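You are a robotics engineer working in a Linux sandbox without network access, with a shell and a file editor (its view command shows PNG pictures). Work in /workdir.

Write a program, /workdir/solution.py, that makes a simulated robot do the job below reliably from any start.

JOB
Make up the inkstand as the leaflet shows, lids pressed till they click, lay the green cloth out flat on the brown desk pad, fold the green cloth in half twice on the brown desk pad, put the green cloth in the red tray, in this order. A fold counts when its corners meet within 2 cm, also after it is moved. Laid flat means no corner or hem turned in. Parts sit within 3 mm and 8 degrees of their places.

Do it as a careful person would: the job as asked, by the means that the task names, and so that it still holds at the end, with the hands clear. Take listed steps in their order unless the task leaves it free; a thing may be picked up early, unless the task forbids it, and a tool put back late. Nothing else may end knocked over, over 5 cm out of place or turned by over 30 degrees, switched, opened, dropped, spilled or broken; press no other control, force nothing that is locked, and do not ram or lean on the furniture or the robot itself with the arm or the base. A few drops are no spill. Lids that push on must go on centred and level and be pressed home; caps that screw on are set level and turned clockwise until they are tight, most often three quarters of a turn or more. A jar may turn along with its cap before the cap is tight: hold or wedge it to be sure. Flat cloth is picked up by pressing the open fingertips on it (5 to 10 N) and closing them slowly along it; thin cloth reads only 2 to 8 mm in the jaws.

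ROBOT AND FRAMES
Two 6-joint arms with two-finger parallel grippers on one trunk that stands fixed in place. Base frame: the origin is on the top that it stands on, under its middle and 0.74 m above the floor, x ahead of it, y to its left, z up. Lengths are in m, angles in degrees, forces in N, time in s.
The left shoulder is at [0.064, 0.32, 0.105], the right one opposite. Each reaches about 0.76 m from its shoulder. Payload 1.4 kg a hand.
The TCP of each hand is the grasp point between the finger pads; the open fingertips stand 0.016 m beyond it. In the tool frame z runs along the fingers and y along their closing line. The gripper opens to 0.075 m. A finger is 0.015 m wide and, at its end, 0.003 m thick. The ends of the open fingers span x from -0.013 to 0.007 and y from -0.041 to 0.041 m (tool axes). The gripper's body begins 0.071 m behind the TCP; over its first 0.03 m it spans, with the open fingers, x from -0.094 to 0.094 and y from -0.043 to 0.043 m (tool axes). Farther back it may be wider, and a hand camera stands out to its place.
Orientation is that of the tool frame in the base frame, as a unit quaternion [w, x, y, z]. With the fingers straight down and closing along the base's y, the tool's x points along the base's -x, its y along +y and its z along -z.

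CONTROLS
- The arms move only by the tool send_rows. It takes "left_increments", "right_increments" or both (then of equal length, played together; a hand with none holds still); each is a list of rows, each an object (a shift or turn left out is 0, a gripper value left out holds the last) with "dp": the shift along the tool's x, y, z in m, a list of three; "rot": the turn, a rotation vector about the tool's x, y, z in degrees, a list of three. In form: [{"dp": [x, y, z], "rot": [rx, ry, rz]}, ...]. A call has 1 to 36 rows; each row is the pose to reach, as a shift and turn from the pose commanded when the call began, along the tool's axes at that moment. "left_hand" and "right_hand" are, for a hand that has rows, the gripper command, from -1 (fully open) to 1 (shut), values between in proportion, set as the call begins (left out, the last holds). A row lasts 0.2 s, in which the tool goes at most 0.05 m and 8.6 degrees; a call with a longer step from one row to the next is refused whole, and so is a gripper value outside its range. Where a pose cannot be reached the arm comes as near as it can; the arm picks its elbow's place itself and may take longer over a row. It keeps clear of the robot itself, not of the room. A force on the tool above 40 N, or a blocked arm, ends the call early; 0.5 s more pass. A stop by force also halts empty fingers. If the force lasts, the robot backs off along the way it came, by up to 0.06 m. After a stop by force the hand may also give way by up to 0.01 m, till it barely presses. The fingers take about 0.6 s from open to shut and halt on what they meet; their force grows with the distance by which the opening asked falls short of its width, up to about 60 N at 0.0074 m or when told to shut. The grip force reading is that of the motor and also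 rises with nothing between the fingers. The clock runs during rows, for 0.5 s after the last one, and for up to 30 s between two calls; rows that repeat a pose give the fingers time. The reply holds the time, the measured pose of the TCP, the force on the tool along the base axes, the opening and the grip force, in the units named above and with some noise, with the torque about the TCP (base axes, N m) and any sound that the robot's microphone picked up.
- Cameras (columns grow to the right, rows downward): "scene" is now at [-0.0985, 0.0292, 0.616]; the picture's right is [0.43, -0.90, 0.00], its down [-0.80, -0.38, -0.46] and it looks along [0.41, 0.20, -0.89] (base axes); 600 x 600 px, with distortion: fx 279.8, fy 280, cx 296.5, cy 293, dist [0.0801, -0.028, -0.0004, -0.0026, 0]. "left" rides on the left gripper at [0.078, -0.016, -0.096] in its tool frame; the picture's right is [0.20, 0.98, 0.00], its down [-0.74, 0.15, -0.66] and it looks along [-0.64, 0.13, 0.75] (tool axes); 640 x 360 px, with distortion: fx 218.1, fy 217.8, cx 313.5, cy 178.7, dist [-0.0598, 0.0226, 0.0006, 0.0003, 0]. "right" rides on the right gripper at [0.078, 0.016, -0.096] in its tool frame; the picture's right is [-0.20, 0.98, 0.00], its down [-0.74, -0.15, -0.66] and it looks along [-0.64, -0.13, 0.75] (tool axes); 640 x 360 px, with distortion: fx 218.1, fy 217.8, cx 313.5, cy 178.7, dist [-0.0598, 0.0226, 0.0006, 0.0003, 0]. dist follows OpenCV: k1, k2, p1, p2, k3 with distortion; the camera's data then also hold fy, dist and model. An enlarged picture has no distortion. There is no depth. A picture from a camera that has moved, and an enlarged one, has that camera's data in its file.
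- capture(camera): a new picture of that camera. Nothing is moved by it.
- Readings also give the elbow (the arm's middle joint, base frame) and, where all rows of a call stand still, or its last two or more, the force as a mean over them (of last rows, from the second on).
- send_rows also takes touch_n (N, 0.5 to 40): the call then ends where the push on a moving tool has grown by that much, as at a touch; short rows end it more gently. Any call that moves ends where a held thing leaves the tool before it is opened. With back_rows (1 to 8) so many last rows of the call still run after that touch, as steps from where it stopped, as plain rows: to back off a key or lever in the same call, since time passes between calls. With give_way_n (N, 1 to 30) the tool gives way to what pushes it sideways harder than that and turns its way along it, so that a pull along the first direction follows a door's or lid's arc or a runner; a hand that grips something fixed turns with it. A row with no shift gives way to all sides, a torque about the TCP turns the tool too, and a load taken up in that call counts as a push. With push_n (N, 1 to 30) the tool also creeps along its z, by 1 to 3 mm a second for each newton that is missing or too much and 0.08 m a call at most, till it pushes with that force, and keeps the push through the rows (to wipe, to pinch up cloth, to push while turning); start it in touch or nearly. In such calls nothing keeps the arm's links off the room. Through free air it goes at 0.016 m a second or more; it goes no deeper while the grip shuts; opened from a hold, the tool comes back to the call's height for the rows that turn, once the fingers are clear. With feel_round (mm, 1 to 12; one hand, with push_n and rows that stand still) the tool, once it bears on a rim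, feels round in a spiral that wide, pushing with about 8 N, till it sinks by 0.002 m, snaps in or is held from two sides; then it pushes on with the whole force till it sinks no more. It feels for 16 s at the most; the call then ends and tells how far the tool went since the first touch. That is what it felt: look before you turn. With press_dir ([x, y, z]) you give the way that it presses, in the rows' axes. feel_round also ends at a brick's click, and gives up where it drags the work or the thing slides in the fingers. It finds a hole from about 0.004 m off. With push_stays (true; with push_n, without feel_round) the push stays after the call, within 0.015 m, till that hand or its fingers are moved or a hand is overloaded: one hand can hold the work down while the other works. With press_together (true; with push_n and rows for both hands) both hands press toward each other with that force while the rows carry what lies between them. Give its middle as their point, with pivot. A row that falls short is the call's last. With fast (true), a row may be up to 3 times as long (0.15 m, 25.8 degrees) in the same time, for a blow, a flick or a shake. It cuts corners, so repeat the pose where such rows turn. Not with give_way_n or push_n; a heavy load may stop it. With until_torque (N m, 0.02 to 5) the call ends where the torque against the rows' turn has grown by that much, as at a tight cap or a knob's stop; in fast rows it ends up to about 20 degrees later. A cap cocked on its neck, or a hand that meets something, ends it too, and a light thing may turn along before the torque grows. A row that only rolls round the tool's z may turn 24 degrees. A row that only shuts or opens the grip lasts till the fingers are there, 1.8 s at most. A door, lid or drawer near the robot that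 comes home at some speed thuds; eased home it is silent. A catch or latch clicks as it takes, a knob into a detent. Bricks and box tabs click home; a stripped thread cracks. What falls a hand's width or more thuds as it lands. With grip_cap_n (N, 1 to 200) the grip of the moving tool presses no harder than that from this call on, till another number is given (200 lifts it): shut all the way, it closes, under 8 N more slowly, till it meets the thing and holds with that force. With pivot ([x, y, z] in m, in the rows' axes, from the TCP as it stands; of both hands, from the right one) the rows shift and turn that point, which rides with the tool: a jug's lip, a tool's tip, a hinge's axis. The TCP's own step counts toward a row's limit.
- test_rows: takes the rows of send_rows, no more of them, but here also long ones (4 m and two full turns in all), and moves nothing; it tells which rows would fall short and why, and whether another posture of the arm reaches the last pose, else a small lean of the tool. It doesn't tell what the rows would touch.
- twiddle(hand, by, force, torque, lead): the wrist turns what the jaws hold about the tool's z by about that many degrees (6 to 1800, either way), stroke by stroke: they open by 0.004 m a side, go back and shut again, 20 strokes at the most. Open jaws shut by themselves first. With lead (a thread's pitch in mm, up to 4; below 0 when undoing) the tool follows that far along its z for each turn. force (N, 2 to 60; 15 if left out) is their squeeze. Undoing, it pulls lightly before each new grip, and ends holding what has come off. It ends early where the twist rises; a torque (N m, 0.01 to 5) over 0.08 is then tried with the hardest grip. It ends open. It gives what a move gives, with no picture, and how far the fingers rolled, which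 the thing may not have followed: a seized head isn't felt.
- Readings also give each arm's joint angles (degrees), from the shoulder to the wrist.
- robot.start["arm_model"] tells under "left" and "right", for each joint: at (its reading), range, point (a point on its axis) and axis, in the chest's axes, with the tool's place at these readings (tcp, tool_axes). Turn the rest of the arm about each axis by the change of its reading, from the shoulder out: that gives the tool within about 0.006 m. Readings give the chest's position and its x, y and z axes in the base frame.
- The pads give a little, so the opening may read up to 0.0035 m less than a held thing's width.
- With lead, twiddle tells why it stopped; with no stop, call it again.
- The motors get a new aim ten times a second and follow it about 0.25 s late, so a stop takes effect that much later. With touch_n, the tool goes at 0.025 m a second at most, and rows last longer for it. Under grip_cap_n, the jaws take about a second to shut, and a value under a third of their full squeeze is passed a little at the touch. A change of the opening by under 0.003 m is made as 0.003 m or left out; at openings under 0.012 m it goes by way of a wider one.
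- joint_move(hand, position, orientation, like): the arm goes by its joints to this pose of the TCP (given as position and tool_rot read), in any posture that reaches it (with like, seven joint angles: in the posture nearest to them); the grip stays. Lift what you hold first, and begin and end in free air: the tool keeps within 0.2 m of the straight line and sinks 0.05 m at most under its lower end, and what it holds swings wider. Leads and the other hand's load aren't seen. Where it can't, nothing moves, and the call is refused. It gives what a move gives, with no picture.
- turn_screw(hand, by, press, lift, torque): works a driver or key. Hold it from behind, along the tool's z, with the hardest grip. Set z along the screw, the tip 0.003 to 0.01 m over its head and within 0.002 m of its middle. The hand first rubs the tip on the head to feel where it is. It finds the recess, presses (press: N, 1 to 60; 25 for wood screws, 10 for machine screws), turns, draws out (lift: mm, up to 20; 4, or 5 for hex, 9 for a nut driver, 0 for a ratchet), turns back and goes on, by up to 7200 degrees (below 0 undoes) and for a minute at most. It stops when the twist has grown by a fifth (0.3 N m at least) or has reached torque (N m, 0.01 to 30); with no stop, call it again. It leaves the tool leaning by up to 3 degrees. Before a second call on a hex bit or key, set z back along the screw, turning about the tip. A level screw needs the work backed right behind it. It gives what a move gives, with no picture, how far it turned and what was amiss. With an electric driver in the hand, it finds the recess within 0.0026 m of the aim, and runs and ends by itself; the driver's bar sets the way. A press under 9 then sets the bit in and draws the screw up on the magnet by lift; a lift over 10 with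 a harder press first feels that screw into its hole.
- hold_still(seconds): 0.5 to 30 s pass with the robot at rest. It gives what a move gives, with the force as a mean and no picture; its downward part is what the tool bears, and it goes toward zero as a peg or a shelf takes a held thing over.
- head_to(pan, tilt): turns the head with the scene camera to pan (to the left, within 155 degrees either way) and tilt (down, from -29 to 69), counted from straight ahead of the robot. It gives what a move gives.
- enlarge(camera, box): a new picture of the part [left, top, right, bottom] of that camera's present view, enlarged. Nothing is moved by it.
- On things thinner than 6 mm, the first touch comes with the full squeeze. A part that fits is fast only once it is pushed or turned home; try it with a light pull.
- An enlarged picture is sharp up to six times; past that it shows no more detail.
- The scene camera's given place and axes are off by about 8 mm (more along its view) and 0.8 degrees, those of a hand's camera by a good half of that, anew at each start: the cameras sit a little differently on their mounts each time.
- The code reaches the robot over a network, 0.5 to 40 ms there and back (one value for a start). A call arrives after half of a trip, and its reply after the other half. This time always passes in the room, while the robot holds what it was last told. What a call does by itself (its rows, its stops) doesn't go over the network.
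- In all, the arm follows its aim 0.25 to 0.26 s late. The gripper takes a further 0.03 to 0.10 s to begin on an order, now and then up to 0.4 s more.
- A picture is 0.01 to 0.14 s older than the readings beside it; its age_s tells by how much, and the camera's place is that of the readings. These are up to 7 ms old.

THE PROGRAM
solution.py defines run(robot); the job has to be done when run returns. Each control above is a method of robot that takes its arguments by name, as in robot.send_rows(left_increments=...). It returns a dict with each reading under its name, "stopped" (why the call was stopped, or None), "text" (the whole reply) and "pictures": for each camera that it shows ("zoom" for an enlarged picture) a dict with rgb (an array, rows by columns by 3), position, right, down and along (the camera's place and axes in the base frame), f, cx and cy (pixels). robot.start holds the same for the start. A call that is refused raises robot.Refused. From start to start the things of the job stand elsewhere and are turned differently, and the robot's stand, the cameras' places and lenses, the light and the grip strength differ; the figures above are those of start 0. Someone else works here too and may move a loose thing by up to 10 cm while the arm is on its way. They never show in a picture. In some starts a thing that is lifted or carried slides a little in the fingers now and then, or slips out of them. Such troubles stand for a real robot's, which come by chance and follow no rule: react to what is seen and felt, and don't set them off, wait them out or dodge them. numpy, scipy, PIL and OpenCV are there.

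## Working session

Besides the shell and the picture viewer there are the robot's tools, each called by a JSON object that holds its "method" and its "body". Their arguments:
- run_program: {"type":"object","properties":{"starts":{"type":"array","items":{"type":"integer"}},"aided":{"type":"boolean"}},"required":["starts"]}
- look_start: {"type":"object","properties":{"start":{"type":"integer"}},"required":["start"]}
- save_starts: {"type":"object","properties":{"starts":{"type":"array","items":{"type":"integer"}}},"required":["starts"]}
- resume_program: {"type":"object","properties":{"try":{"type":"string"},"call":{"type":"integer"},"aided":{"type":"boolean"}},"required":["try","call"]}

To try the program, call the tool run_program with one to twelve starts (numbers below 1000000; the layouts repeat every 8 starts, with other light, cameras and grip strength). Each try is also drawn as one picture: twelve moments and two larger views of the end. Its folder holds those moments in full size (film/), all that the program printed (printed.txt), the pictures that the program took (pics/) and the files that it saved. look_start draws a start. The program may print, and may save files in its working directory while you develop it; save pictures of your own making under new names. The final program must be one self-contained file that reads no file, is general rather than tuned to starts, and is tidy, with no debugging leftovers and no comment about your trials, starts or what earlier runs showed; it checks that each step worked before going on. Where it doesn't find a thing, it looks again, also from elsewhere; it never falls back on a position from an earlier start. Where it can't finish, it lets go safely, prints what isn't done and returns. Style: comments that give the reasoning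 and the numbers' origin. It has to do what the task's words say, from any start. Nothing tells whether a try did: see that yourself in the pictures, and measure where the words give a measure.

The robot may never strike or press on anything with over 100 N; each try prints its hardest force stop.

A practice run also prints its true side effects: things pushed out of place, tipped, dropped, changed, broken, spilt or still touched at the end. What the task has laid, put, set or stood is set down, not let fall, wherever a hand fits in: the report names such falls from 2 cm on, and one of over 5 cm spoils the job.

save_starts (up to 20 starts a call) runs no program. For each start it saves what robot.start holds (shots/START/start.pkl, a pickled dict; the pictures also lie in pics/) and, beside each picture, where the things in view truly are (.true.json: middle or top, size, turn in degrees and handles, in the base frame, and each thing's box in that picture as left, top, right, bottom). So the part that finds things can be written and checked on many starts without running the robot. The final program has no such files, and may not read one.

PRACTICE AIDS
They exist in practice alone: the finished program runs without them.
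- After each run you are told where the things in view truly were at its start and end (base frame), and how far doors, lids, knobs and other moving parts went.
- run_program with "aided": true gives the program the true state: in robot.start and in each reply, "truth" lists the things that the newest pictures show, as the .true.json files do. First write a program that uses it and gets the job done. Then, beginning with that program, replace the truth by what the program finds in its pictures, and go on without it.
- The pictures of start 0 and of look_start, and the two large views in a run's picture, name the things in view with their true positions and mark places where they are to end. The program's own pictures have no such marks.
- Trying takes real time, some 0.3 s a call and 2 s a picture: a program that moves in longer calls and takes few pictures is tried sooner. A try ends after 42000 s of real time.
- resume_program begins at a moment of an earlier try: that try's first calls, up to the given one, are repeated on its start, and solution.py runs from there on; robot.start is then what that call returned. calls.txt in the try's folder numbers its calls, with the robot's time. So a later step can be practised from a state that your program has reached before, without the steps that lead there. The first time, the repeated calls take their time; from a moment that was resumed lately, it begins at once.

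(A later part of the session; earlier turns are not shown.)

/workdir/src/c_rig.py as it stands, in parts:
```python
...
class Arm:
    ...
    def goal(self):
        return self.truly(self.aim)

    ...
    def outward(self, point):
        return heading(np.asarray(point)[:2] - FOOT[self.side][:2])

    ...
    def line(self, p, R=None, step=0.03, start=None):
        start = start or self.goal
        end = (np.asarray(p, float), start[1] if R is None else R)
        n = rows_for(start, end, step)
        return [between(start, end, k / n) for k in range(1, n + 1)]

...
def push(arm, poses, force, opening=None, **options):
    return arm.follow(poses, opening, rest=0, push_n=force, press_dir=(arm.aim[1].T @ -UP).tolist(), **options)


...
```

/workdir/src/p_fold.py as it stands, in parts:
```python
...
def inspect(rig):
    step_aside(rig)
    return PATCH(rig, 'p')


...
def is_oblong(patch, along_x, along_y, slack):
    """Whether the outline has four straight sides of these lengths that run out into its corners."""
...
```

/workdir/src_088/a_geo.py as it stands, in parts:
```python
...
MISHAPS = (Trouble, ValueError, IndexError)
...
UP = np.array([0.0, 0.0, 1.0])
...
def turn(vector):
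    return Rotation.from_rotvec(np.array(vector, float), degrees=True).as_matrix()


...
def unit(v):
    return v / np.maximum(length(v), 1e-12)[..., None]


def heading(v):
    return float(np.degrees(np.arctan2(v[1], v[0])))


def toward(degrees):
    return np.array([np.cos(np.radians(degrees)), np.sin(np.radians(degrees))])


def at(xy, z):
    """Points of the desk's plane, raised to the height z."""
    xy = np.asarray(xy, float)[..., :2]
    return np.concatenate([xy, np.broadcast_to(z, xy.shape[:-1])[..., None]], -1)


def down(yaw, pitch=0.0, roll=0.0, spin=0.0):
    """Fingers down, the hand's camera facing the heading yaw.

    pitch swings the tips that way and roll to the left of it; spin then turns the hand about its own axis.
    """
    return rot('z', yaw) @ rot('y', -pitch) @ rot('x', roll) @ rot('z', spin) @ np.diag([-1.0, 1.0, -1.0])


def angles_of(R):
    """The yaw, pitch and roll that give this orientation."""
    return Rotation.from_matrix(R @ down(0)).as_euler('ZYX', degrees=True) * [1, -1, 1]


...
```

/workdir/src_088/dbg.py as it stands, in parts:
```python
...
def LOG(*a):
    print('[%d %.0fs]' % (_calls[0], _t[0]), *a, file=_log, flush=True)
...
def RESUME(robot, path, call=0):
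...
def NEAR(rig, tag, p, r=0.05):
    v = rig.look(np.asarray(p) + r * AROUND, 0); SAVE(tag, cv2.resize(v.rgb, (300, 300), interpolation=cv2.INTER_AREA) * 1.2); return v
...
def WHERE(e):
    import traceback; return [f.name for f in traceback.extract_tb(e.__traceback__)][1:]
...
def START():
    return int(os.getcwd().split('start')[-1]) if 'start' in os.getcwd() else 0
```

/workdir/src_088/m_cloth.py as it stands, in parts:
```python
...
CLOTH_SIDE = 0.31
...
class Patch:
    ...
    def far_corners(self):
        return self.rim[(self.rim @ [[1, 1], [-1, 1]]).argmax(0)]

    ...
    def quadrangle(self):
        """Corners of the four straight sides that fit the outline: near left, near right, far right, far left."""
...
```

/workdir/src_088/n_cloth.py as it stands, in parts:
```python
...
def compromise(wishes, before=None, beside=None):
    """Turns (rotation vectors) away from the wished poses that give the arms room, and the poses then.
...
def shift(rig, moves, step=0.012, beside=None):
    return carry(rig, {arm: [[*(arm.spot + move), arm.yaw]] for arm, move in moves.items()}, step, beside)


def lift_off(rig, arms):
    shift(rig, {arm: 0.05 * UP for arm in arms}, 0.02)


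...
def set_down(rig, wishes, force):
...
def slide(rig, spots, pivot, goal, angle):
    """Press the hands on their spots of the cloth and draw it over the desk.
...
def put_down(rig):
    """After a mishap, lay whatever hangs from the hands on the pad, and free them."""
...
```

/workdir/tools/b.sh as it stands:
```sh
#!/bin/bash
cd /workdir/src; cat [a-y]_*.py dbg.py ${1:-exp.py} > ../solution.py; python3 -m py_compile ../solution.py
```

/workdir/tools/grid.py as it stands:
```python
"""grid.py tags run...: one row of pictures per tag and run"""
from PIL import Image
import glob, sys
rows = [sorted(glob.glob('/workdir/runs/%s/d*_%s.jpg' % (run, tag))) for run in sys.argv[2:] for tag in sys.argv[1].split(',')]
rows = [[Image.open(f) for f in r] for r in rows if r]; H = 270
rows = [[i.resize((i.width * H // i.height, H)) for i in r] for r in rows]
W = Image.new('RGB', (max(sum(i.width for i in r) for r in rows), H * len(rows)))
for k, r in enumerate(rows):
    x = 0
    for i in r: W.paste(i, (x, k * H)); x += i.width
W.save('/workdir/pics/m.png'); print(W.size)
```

View /workdir/pics/m2.png

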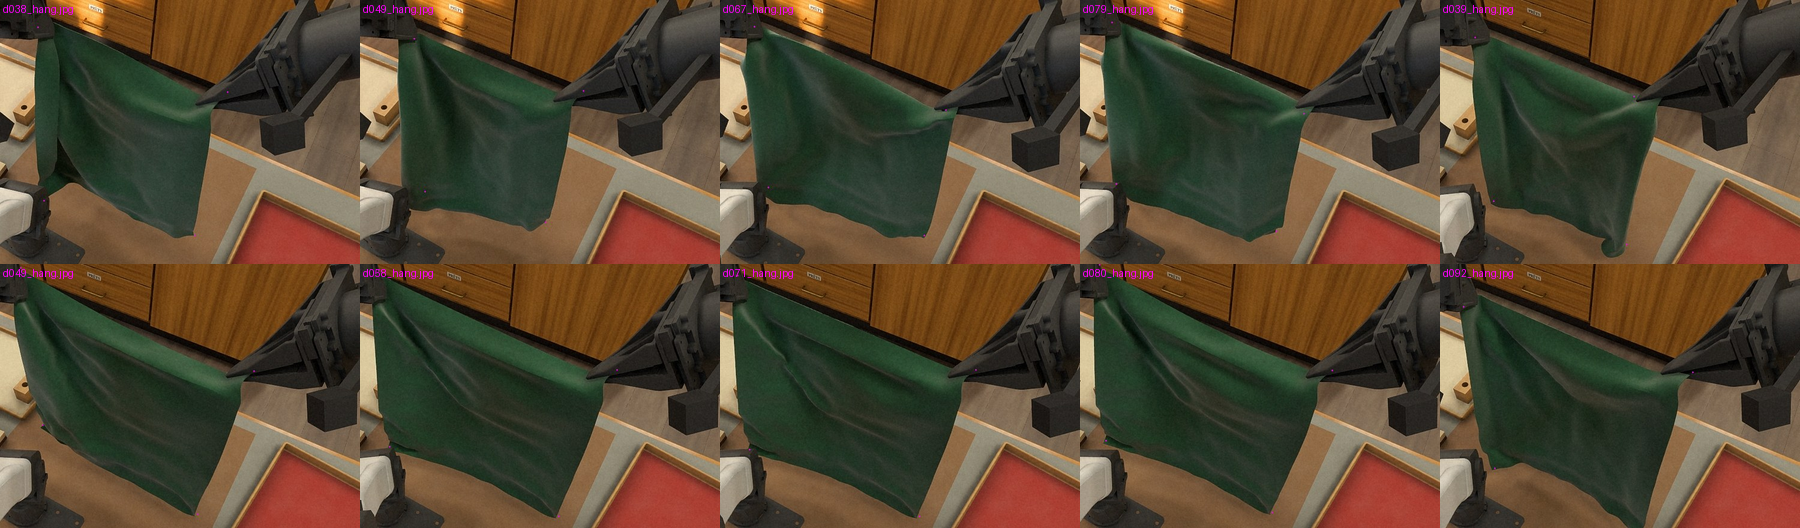

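View /workdir/pics/m.png

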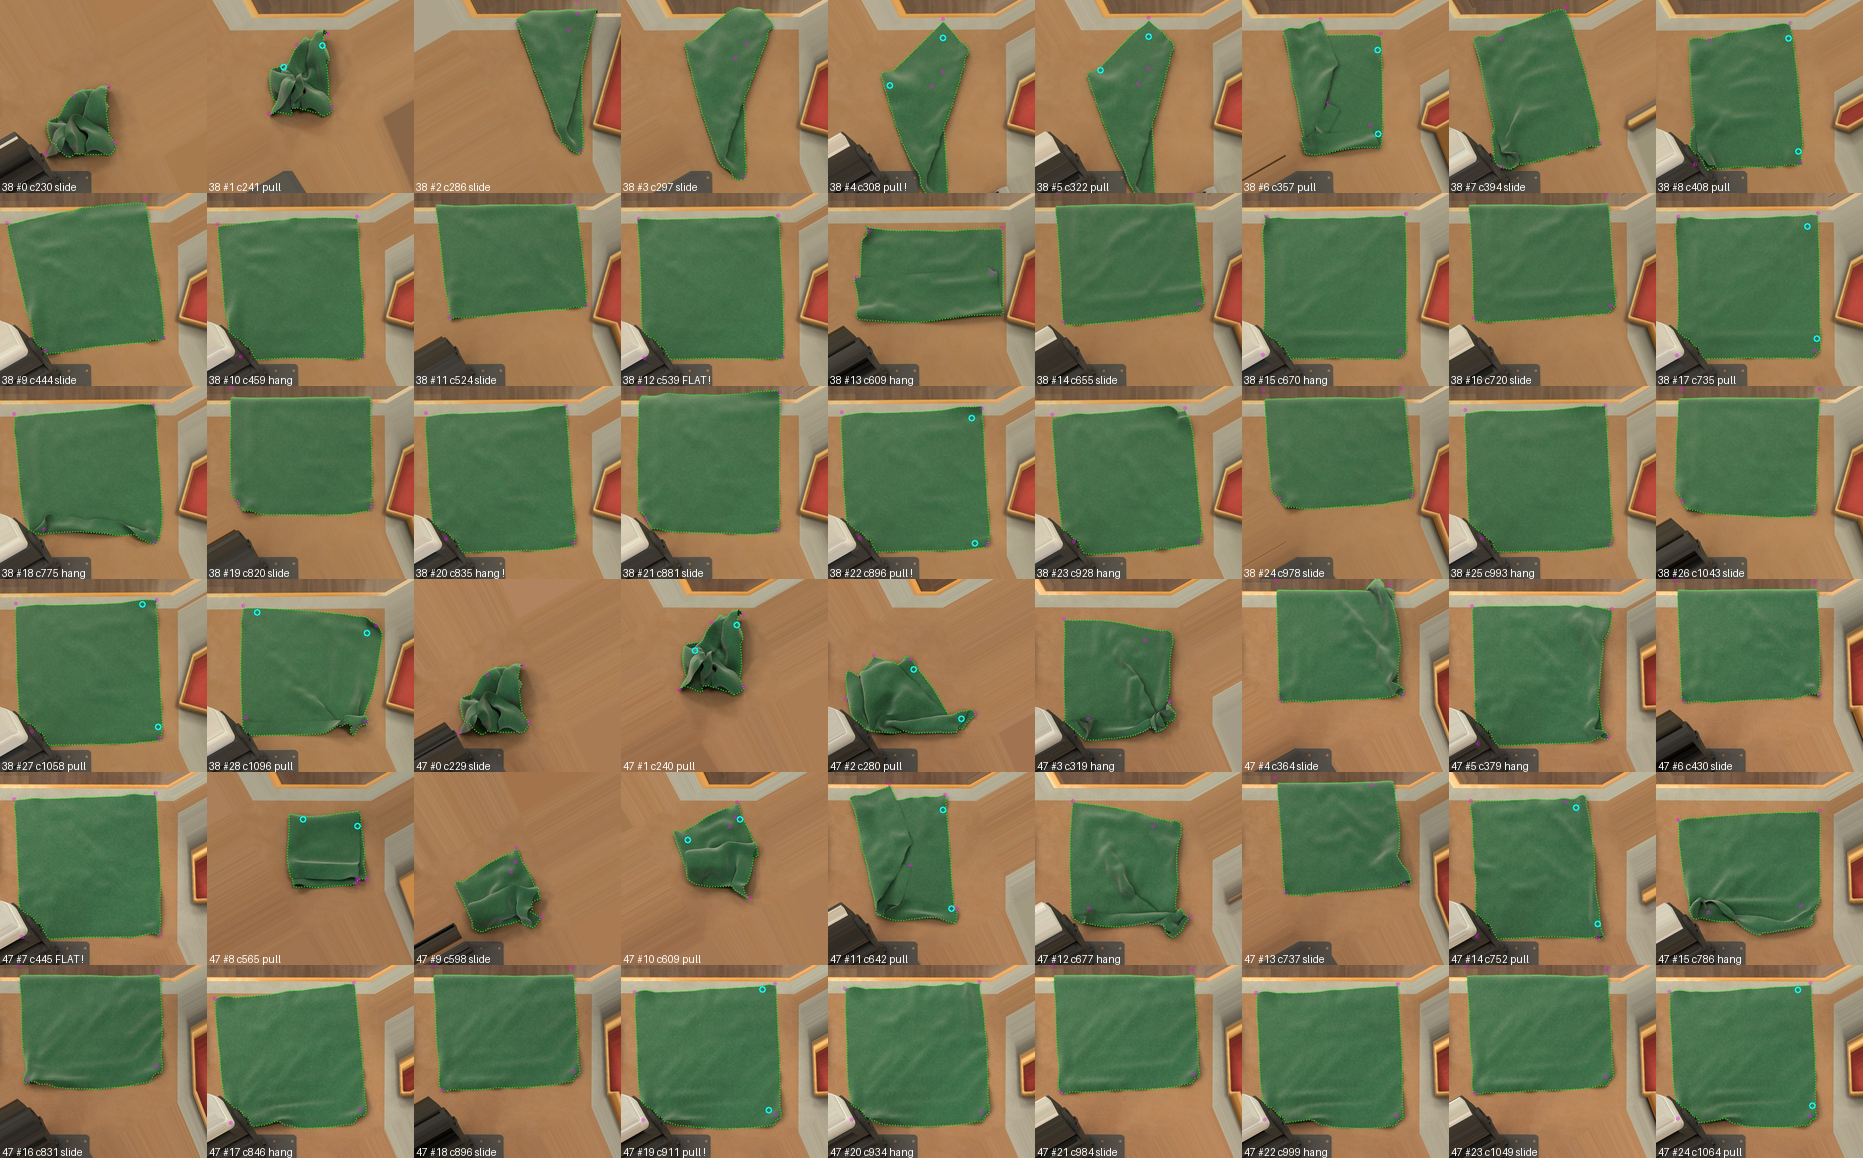

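```bash
cd /workdir; cat > src/exp_wipe.txt <<'EOF'
def strokes(rig, arm, hold, ways, force):
    other = arm.other
    other.yaw, other.tilt, other.opening = other.outward(hold), (25, 0, 0), 0.004
    set_down(rig, {other: (at(hold, 0.04), down(other.yaw, *other.tilt))}, 16)
    for start, end in ways:
        lean = turn(25 * at(toward(heading(end - start) + 90), 0)) @ down(arm.outward(start))
        arm.opening = 0.004
        R = compromise({arm: (at(end, 0), lean)})[1][0][1]
        arm.yaw, *arm.tilt = *angles_of(R), 0
        set_down(rig, {arm: (at(start, 0.03), R)}, force)
        push(arm, arm.line(arm.goal[0] + at(end - start, 0), step=0.004), force)
        LOG('stroke', np.round(arm.tilt), arm.force, ((arm.tips - at(end, 0)) * 1000).round(), other.force, ((other.read[0] - other.aim[0]) * 1000).round())
        shift(rig, {arm: 0.03 * UP})
    lift_off(rig, [other])

def main(robot):
    run, call = {33: ('078', 360), 26: ('078', 674)}[START()]
    rig, _ = RESUME(robot, '/workdir/runs/%s_start%d/mark_spread%d.pkl' % (run, START(), call))
    patch = inspect(rig); ends = patch.far_corners()
    slide(rig, dict(zip(rig.arms, ends + [[-0.09, 0.02], [-0.09, -0.02]])), ends.mean(0), ends.mean(0) + [0.07, 0.04], 0)
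    for k in range(4):
        patch = inspect(rig); q = patch.quadrangle(); is_oblong(patch, CLOTH_SIDE, CLOTH_SIDE, 0.011)
        c, u, v = q[1], unit(q[0] - q[1]), unit(q[2] - q[1])
        NEAR(rig, 'near', at(c + 0.02 * (u + v), 0), 0.04)
        if k == 3: break
        ways = [[(c + 0.03 * (u + v), c - 0.02 * (u + v))], [(c + 0.06 * u + 0.018 * v, c - 0.025 * u)], [(c + 0.035 * u + 0.025 * v, c - 0.025 * u - 0.015 * v)]][k]
        try: strokes(rig, rig.right, c + [0.13 * (u + v), 0.18 * u + 0.05 * v, 0.15 * u + 0.1 * v][k], ways, [1, 1, 3][k])
        except MISHAPS as t: LOG('TROUBLE', t, WHERE(t)); put_down(rig)
EOF
tools/b.sh exp_wipe.txt
```

```text
(no output)
```

{"method": "resume_program", "body": {"try": "078_start26", "call": 674, "aided": true}}

```text
start 26: the program ran to its end; ended at 1256 s after 68 calls; force stops 0; side effects: none; picture: runs/089_start26/film.png
truly, at the start (base frame, m): inkstand base middle [0.108, 0.549, 0.015], turned 91.0 degrees; inkwell middle [0.267, 0.623, 0.027], turned 97.0 degrees; pen socket middle [0.364, 0.516, 0.022], turned 92.0 degrees; desk pen middle [0.344, 0.465, 0.066], turned 92.0 degrees; inkwell middle [0.339, 0.625, 0.027], turned 88.0 degrees; pen socket middle [0.249, 0.513, 0.022], turned 92.0 degrees; desk pen middle [0.272, 0.463, 0.066], turned 92.0 degrees; sand shaker middle [0.307, 0.515, 0.028], turned 92.0 degrees; inkwell lid middle [0.341, 0.565, 0.015], turned 92.0 degrees; inkwell lid middle [0.269, 0.563, 0.015], turned 92.0 degrees; green cloth middle [0.185, 0.217, 0.025], its own corners [[0.276, 0.157, 0.006], [0.256, 0.236, 0.001], [0.128, 0.3, 0.001], [0.152, 0.144, 0.001]], 18% lying open; brown desk pad top [0.2, 0.215, 0.0], turned 90.0 degrees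; red tray inside top [0.275, -0.128, 0.005], turned 69.0 degrees; red tray middle [0.275, -0.128, 0.011], turned 69.0 degrees; inkstand leaflet middle [-0.145, 0.495, 0.133], turned 89.0 degrees; inkstand parts tray middle [0.306, 0.549, 0.019], turned 92.0 degrees
truly, at the end (base frame, m): inkstand base middle [0.108, 0.549, 0.015], turned 91.0 degrees; inkwell middle [0.11, 0.5, 0.034], turned 91.0 degrees; pen socket middle [0.106, 0.648, 0.029], turned 91.0 degrees; desk pen middle [0.112, 0.451, 0.079], turned 151.0 degrees; inkwell middle [0.108, 0.596, 0.034], turned 91.0 degrees; pen socket middle [0.112, 0.451, 0.029], turned 113.0 degrees; desk pen middle [0.106, 0.645, 0.079], turned 137.0 degrees; sand shaker middle [0.109, 0.549, 0.035], turned 89.0 degrees; inkwell lid middle [0.108, 0.596, 0.056], turned 123.0 degrees; inkwell lid middle [0.11, 0.5, 0.056], turned 157.0 degrees; green cloth middle [0.347, 0.218, -0.004], its own corners [[0.184, 0.349, 0.001], [0.22, 0.059, 0.016], [0.456, 0.07, -0.064], [0.453, 0.383, -0.047]], 80% lying open; brown desk pad top [0.2, 0.215, 0.0], turned 90.0 degrees; red tray inside top [0.277, -0.13, 0.005], turned 69.0 degrees; inkstand parts tray middle [0.306, 0.549, 0.019], turned 92.0 degrees; red tray middle [0.277, -0.13, 0.011], turned 69.0 degrees
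```

```bash
cd /workdir; R=$(ls runs | tail -1); grep -h -E "stroke|TROUBLE|oblong|>>|FAIL" runs/$R/log.txt | cut -c1-170; python3 tools/grid.py near $R
```

```text
[693 1168s] oblong off [  7. -41.   3. -33.] blunt [19. 13.  1.  1.] ragged 14 skew 0.3 [0.3101 0.2353]
[703 1187s] stroke [ 23. -11.   0.] [3.7 4.  4.3] [11. 16.  5.] [-3.6  1.5 18.4] [ 0. -0.  0.]
[709 1197s] oblong off [-22. -78.   0. -37.] blunt [12.  6.  4.  2.] ragged 11 skew 7.0 [0.3211 0.2293]
[719 1218s] stroke [24.  8.  0.] [-0.1  6.2  4.3] [ 7. 27.  3.] [-3.4 -0.1 18. ] [ 1. -0.  0.]
[725 1227s] oblong off [-12. -77.   3. -44.] blunt [9. 5. 2. 3.] ragged 11 skew 2.6 [0.3223 0.2221]
[735 1246s] stroke [22. -5.  0.] [2.3 4.6 4.4] [15. 25.  3.] [-3.6  1.  14.6] [ 0. -0.  0.]
[741 1256s] oblong off [-12. -80.   3. -49.] blunt [8. 3. 2. 5.] ragged 7 skew -1.2 [0.325  0.2152]
(1080, 270)
```

View /workdir/pics/m.png

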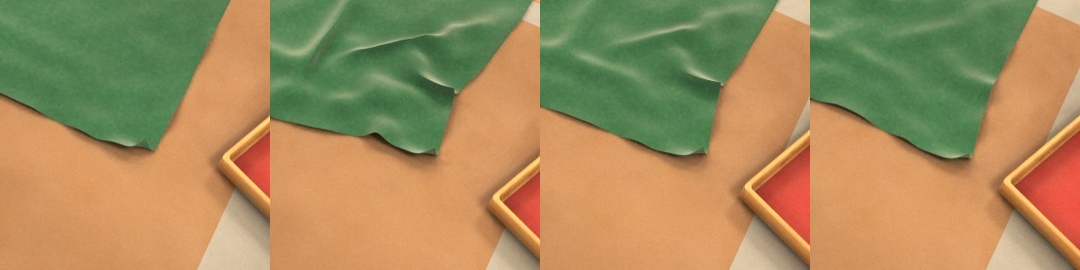

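```bash
cd /workdir && tools/b.sh && wc -l src/*.py solution.py
```

```text
   251 src/a_geo.py
   286 src/b_see.py
   376 src/c_rig.py
   197 src/d_cal.py
   109 src/dbg.py
     0 src/exp.py
   119 src/f_ink.py
   351 src/g_ink.py
   163 src/m_cloth.py
   260 src/n_cloth.py
   346 src/p_fold.py
  2458 solution.py
  4916 total
```

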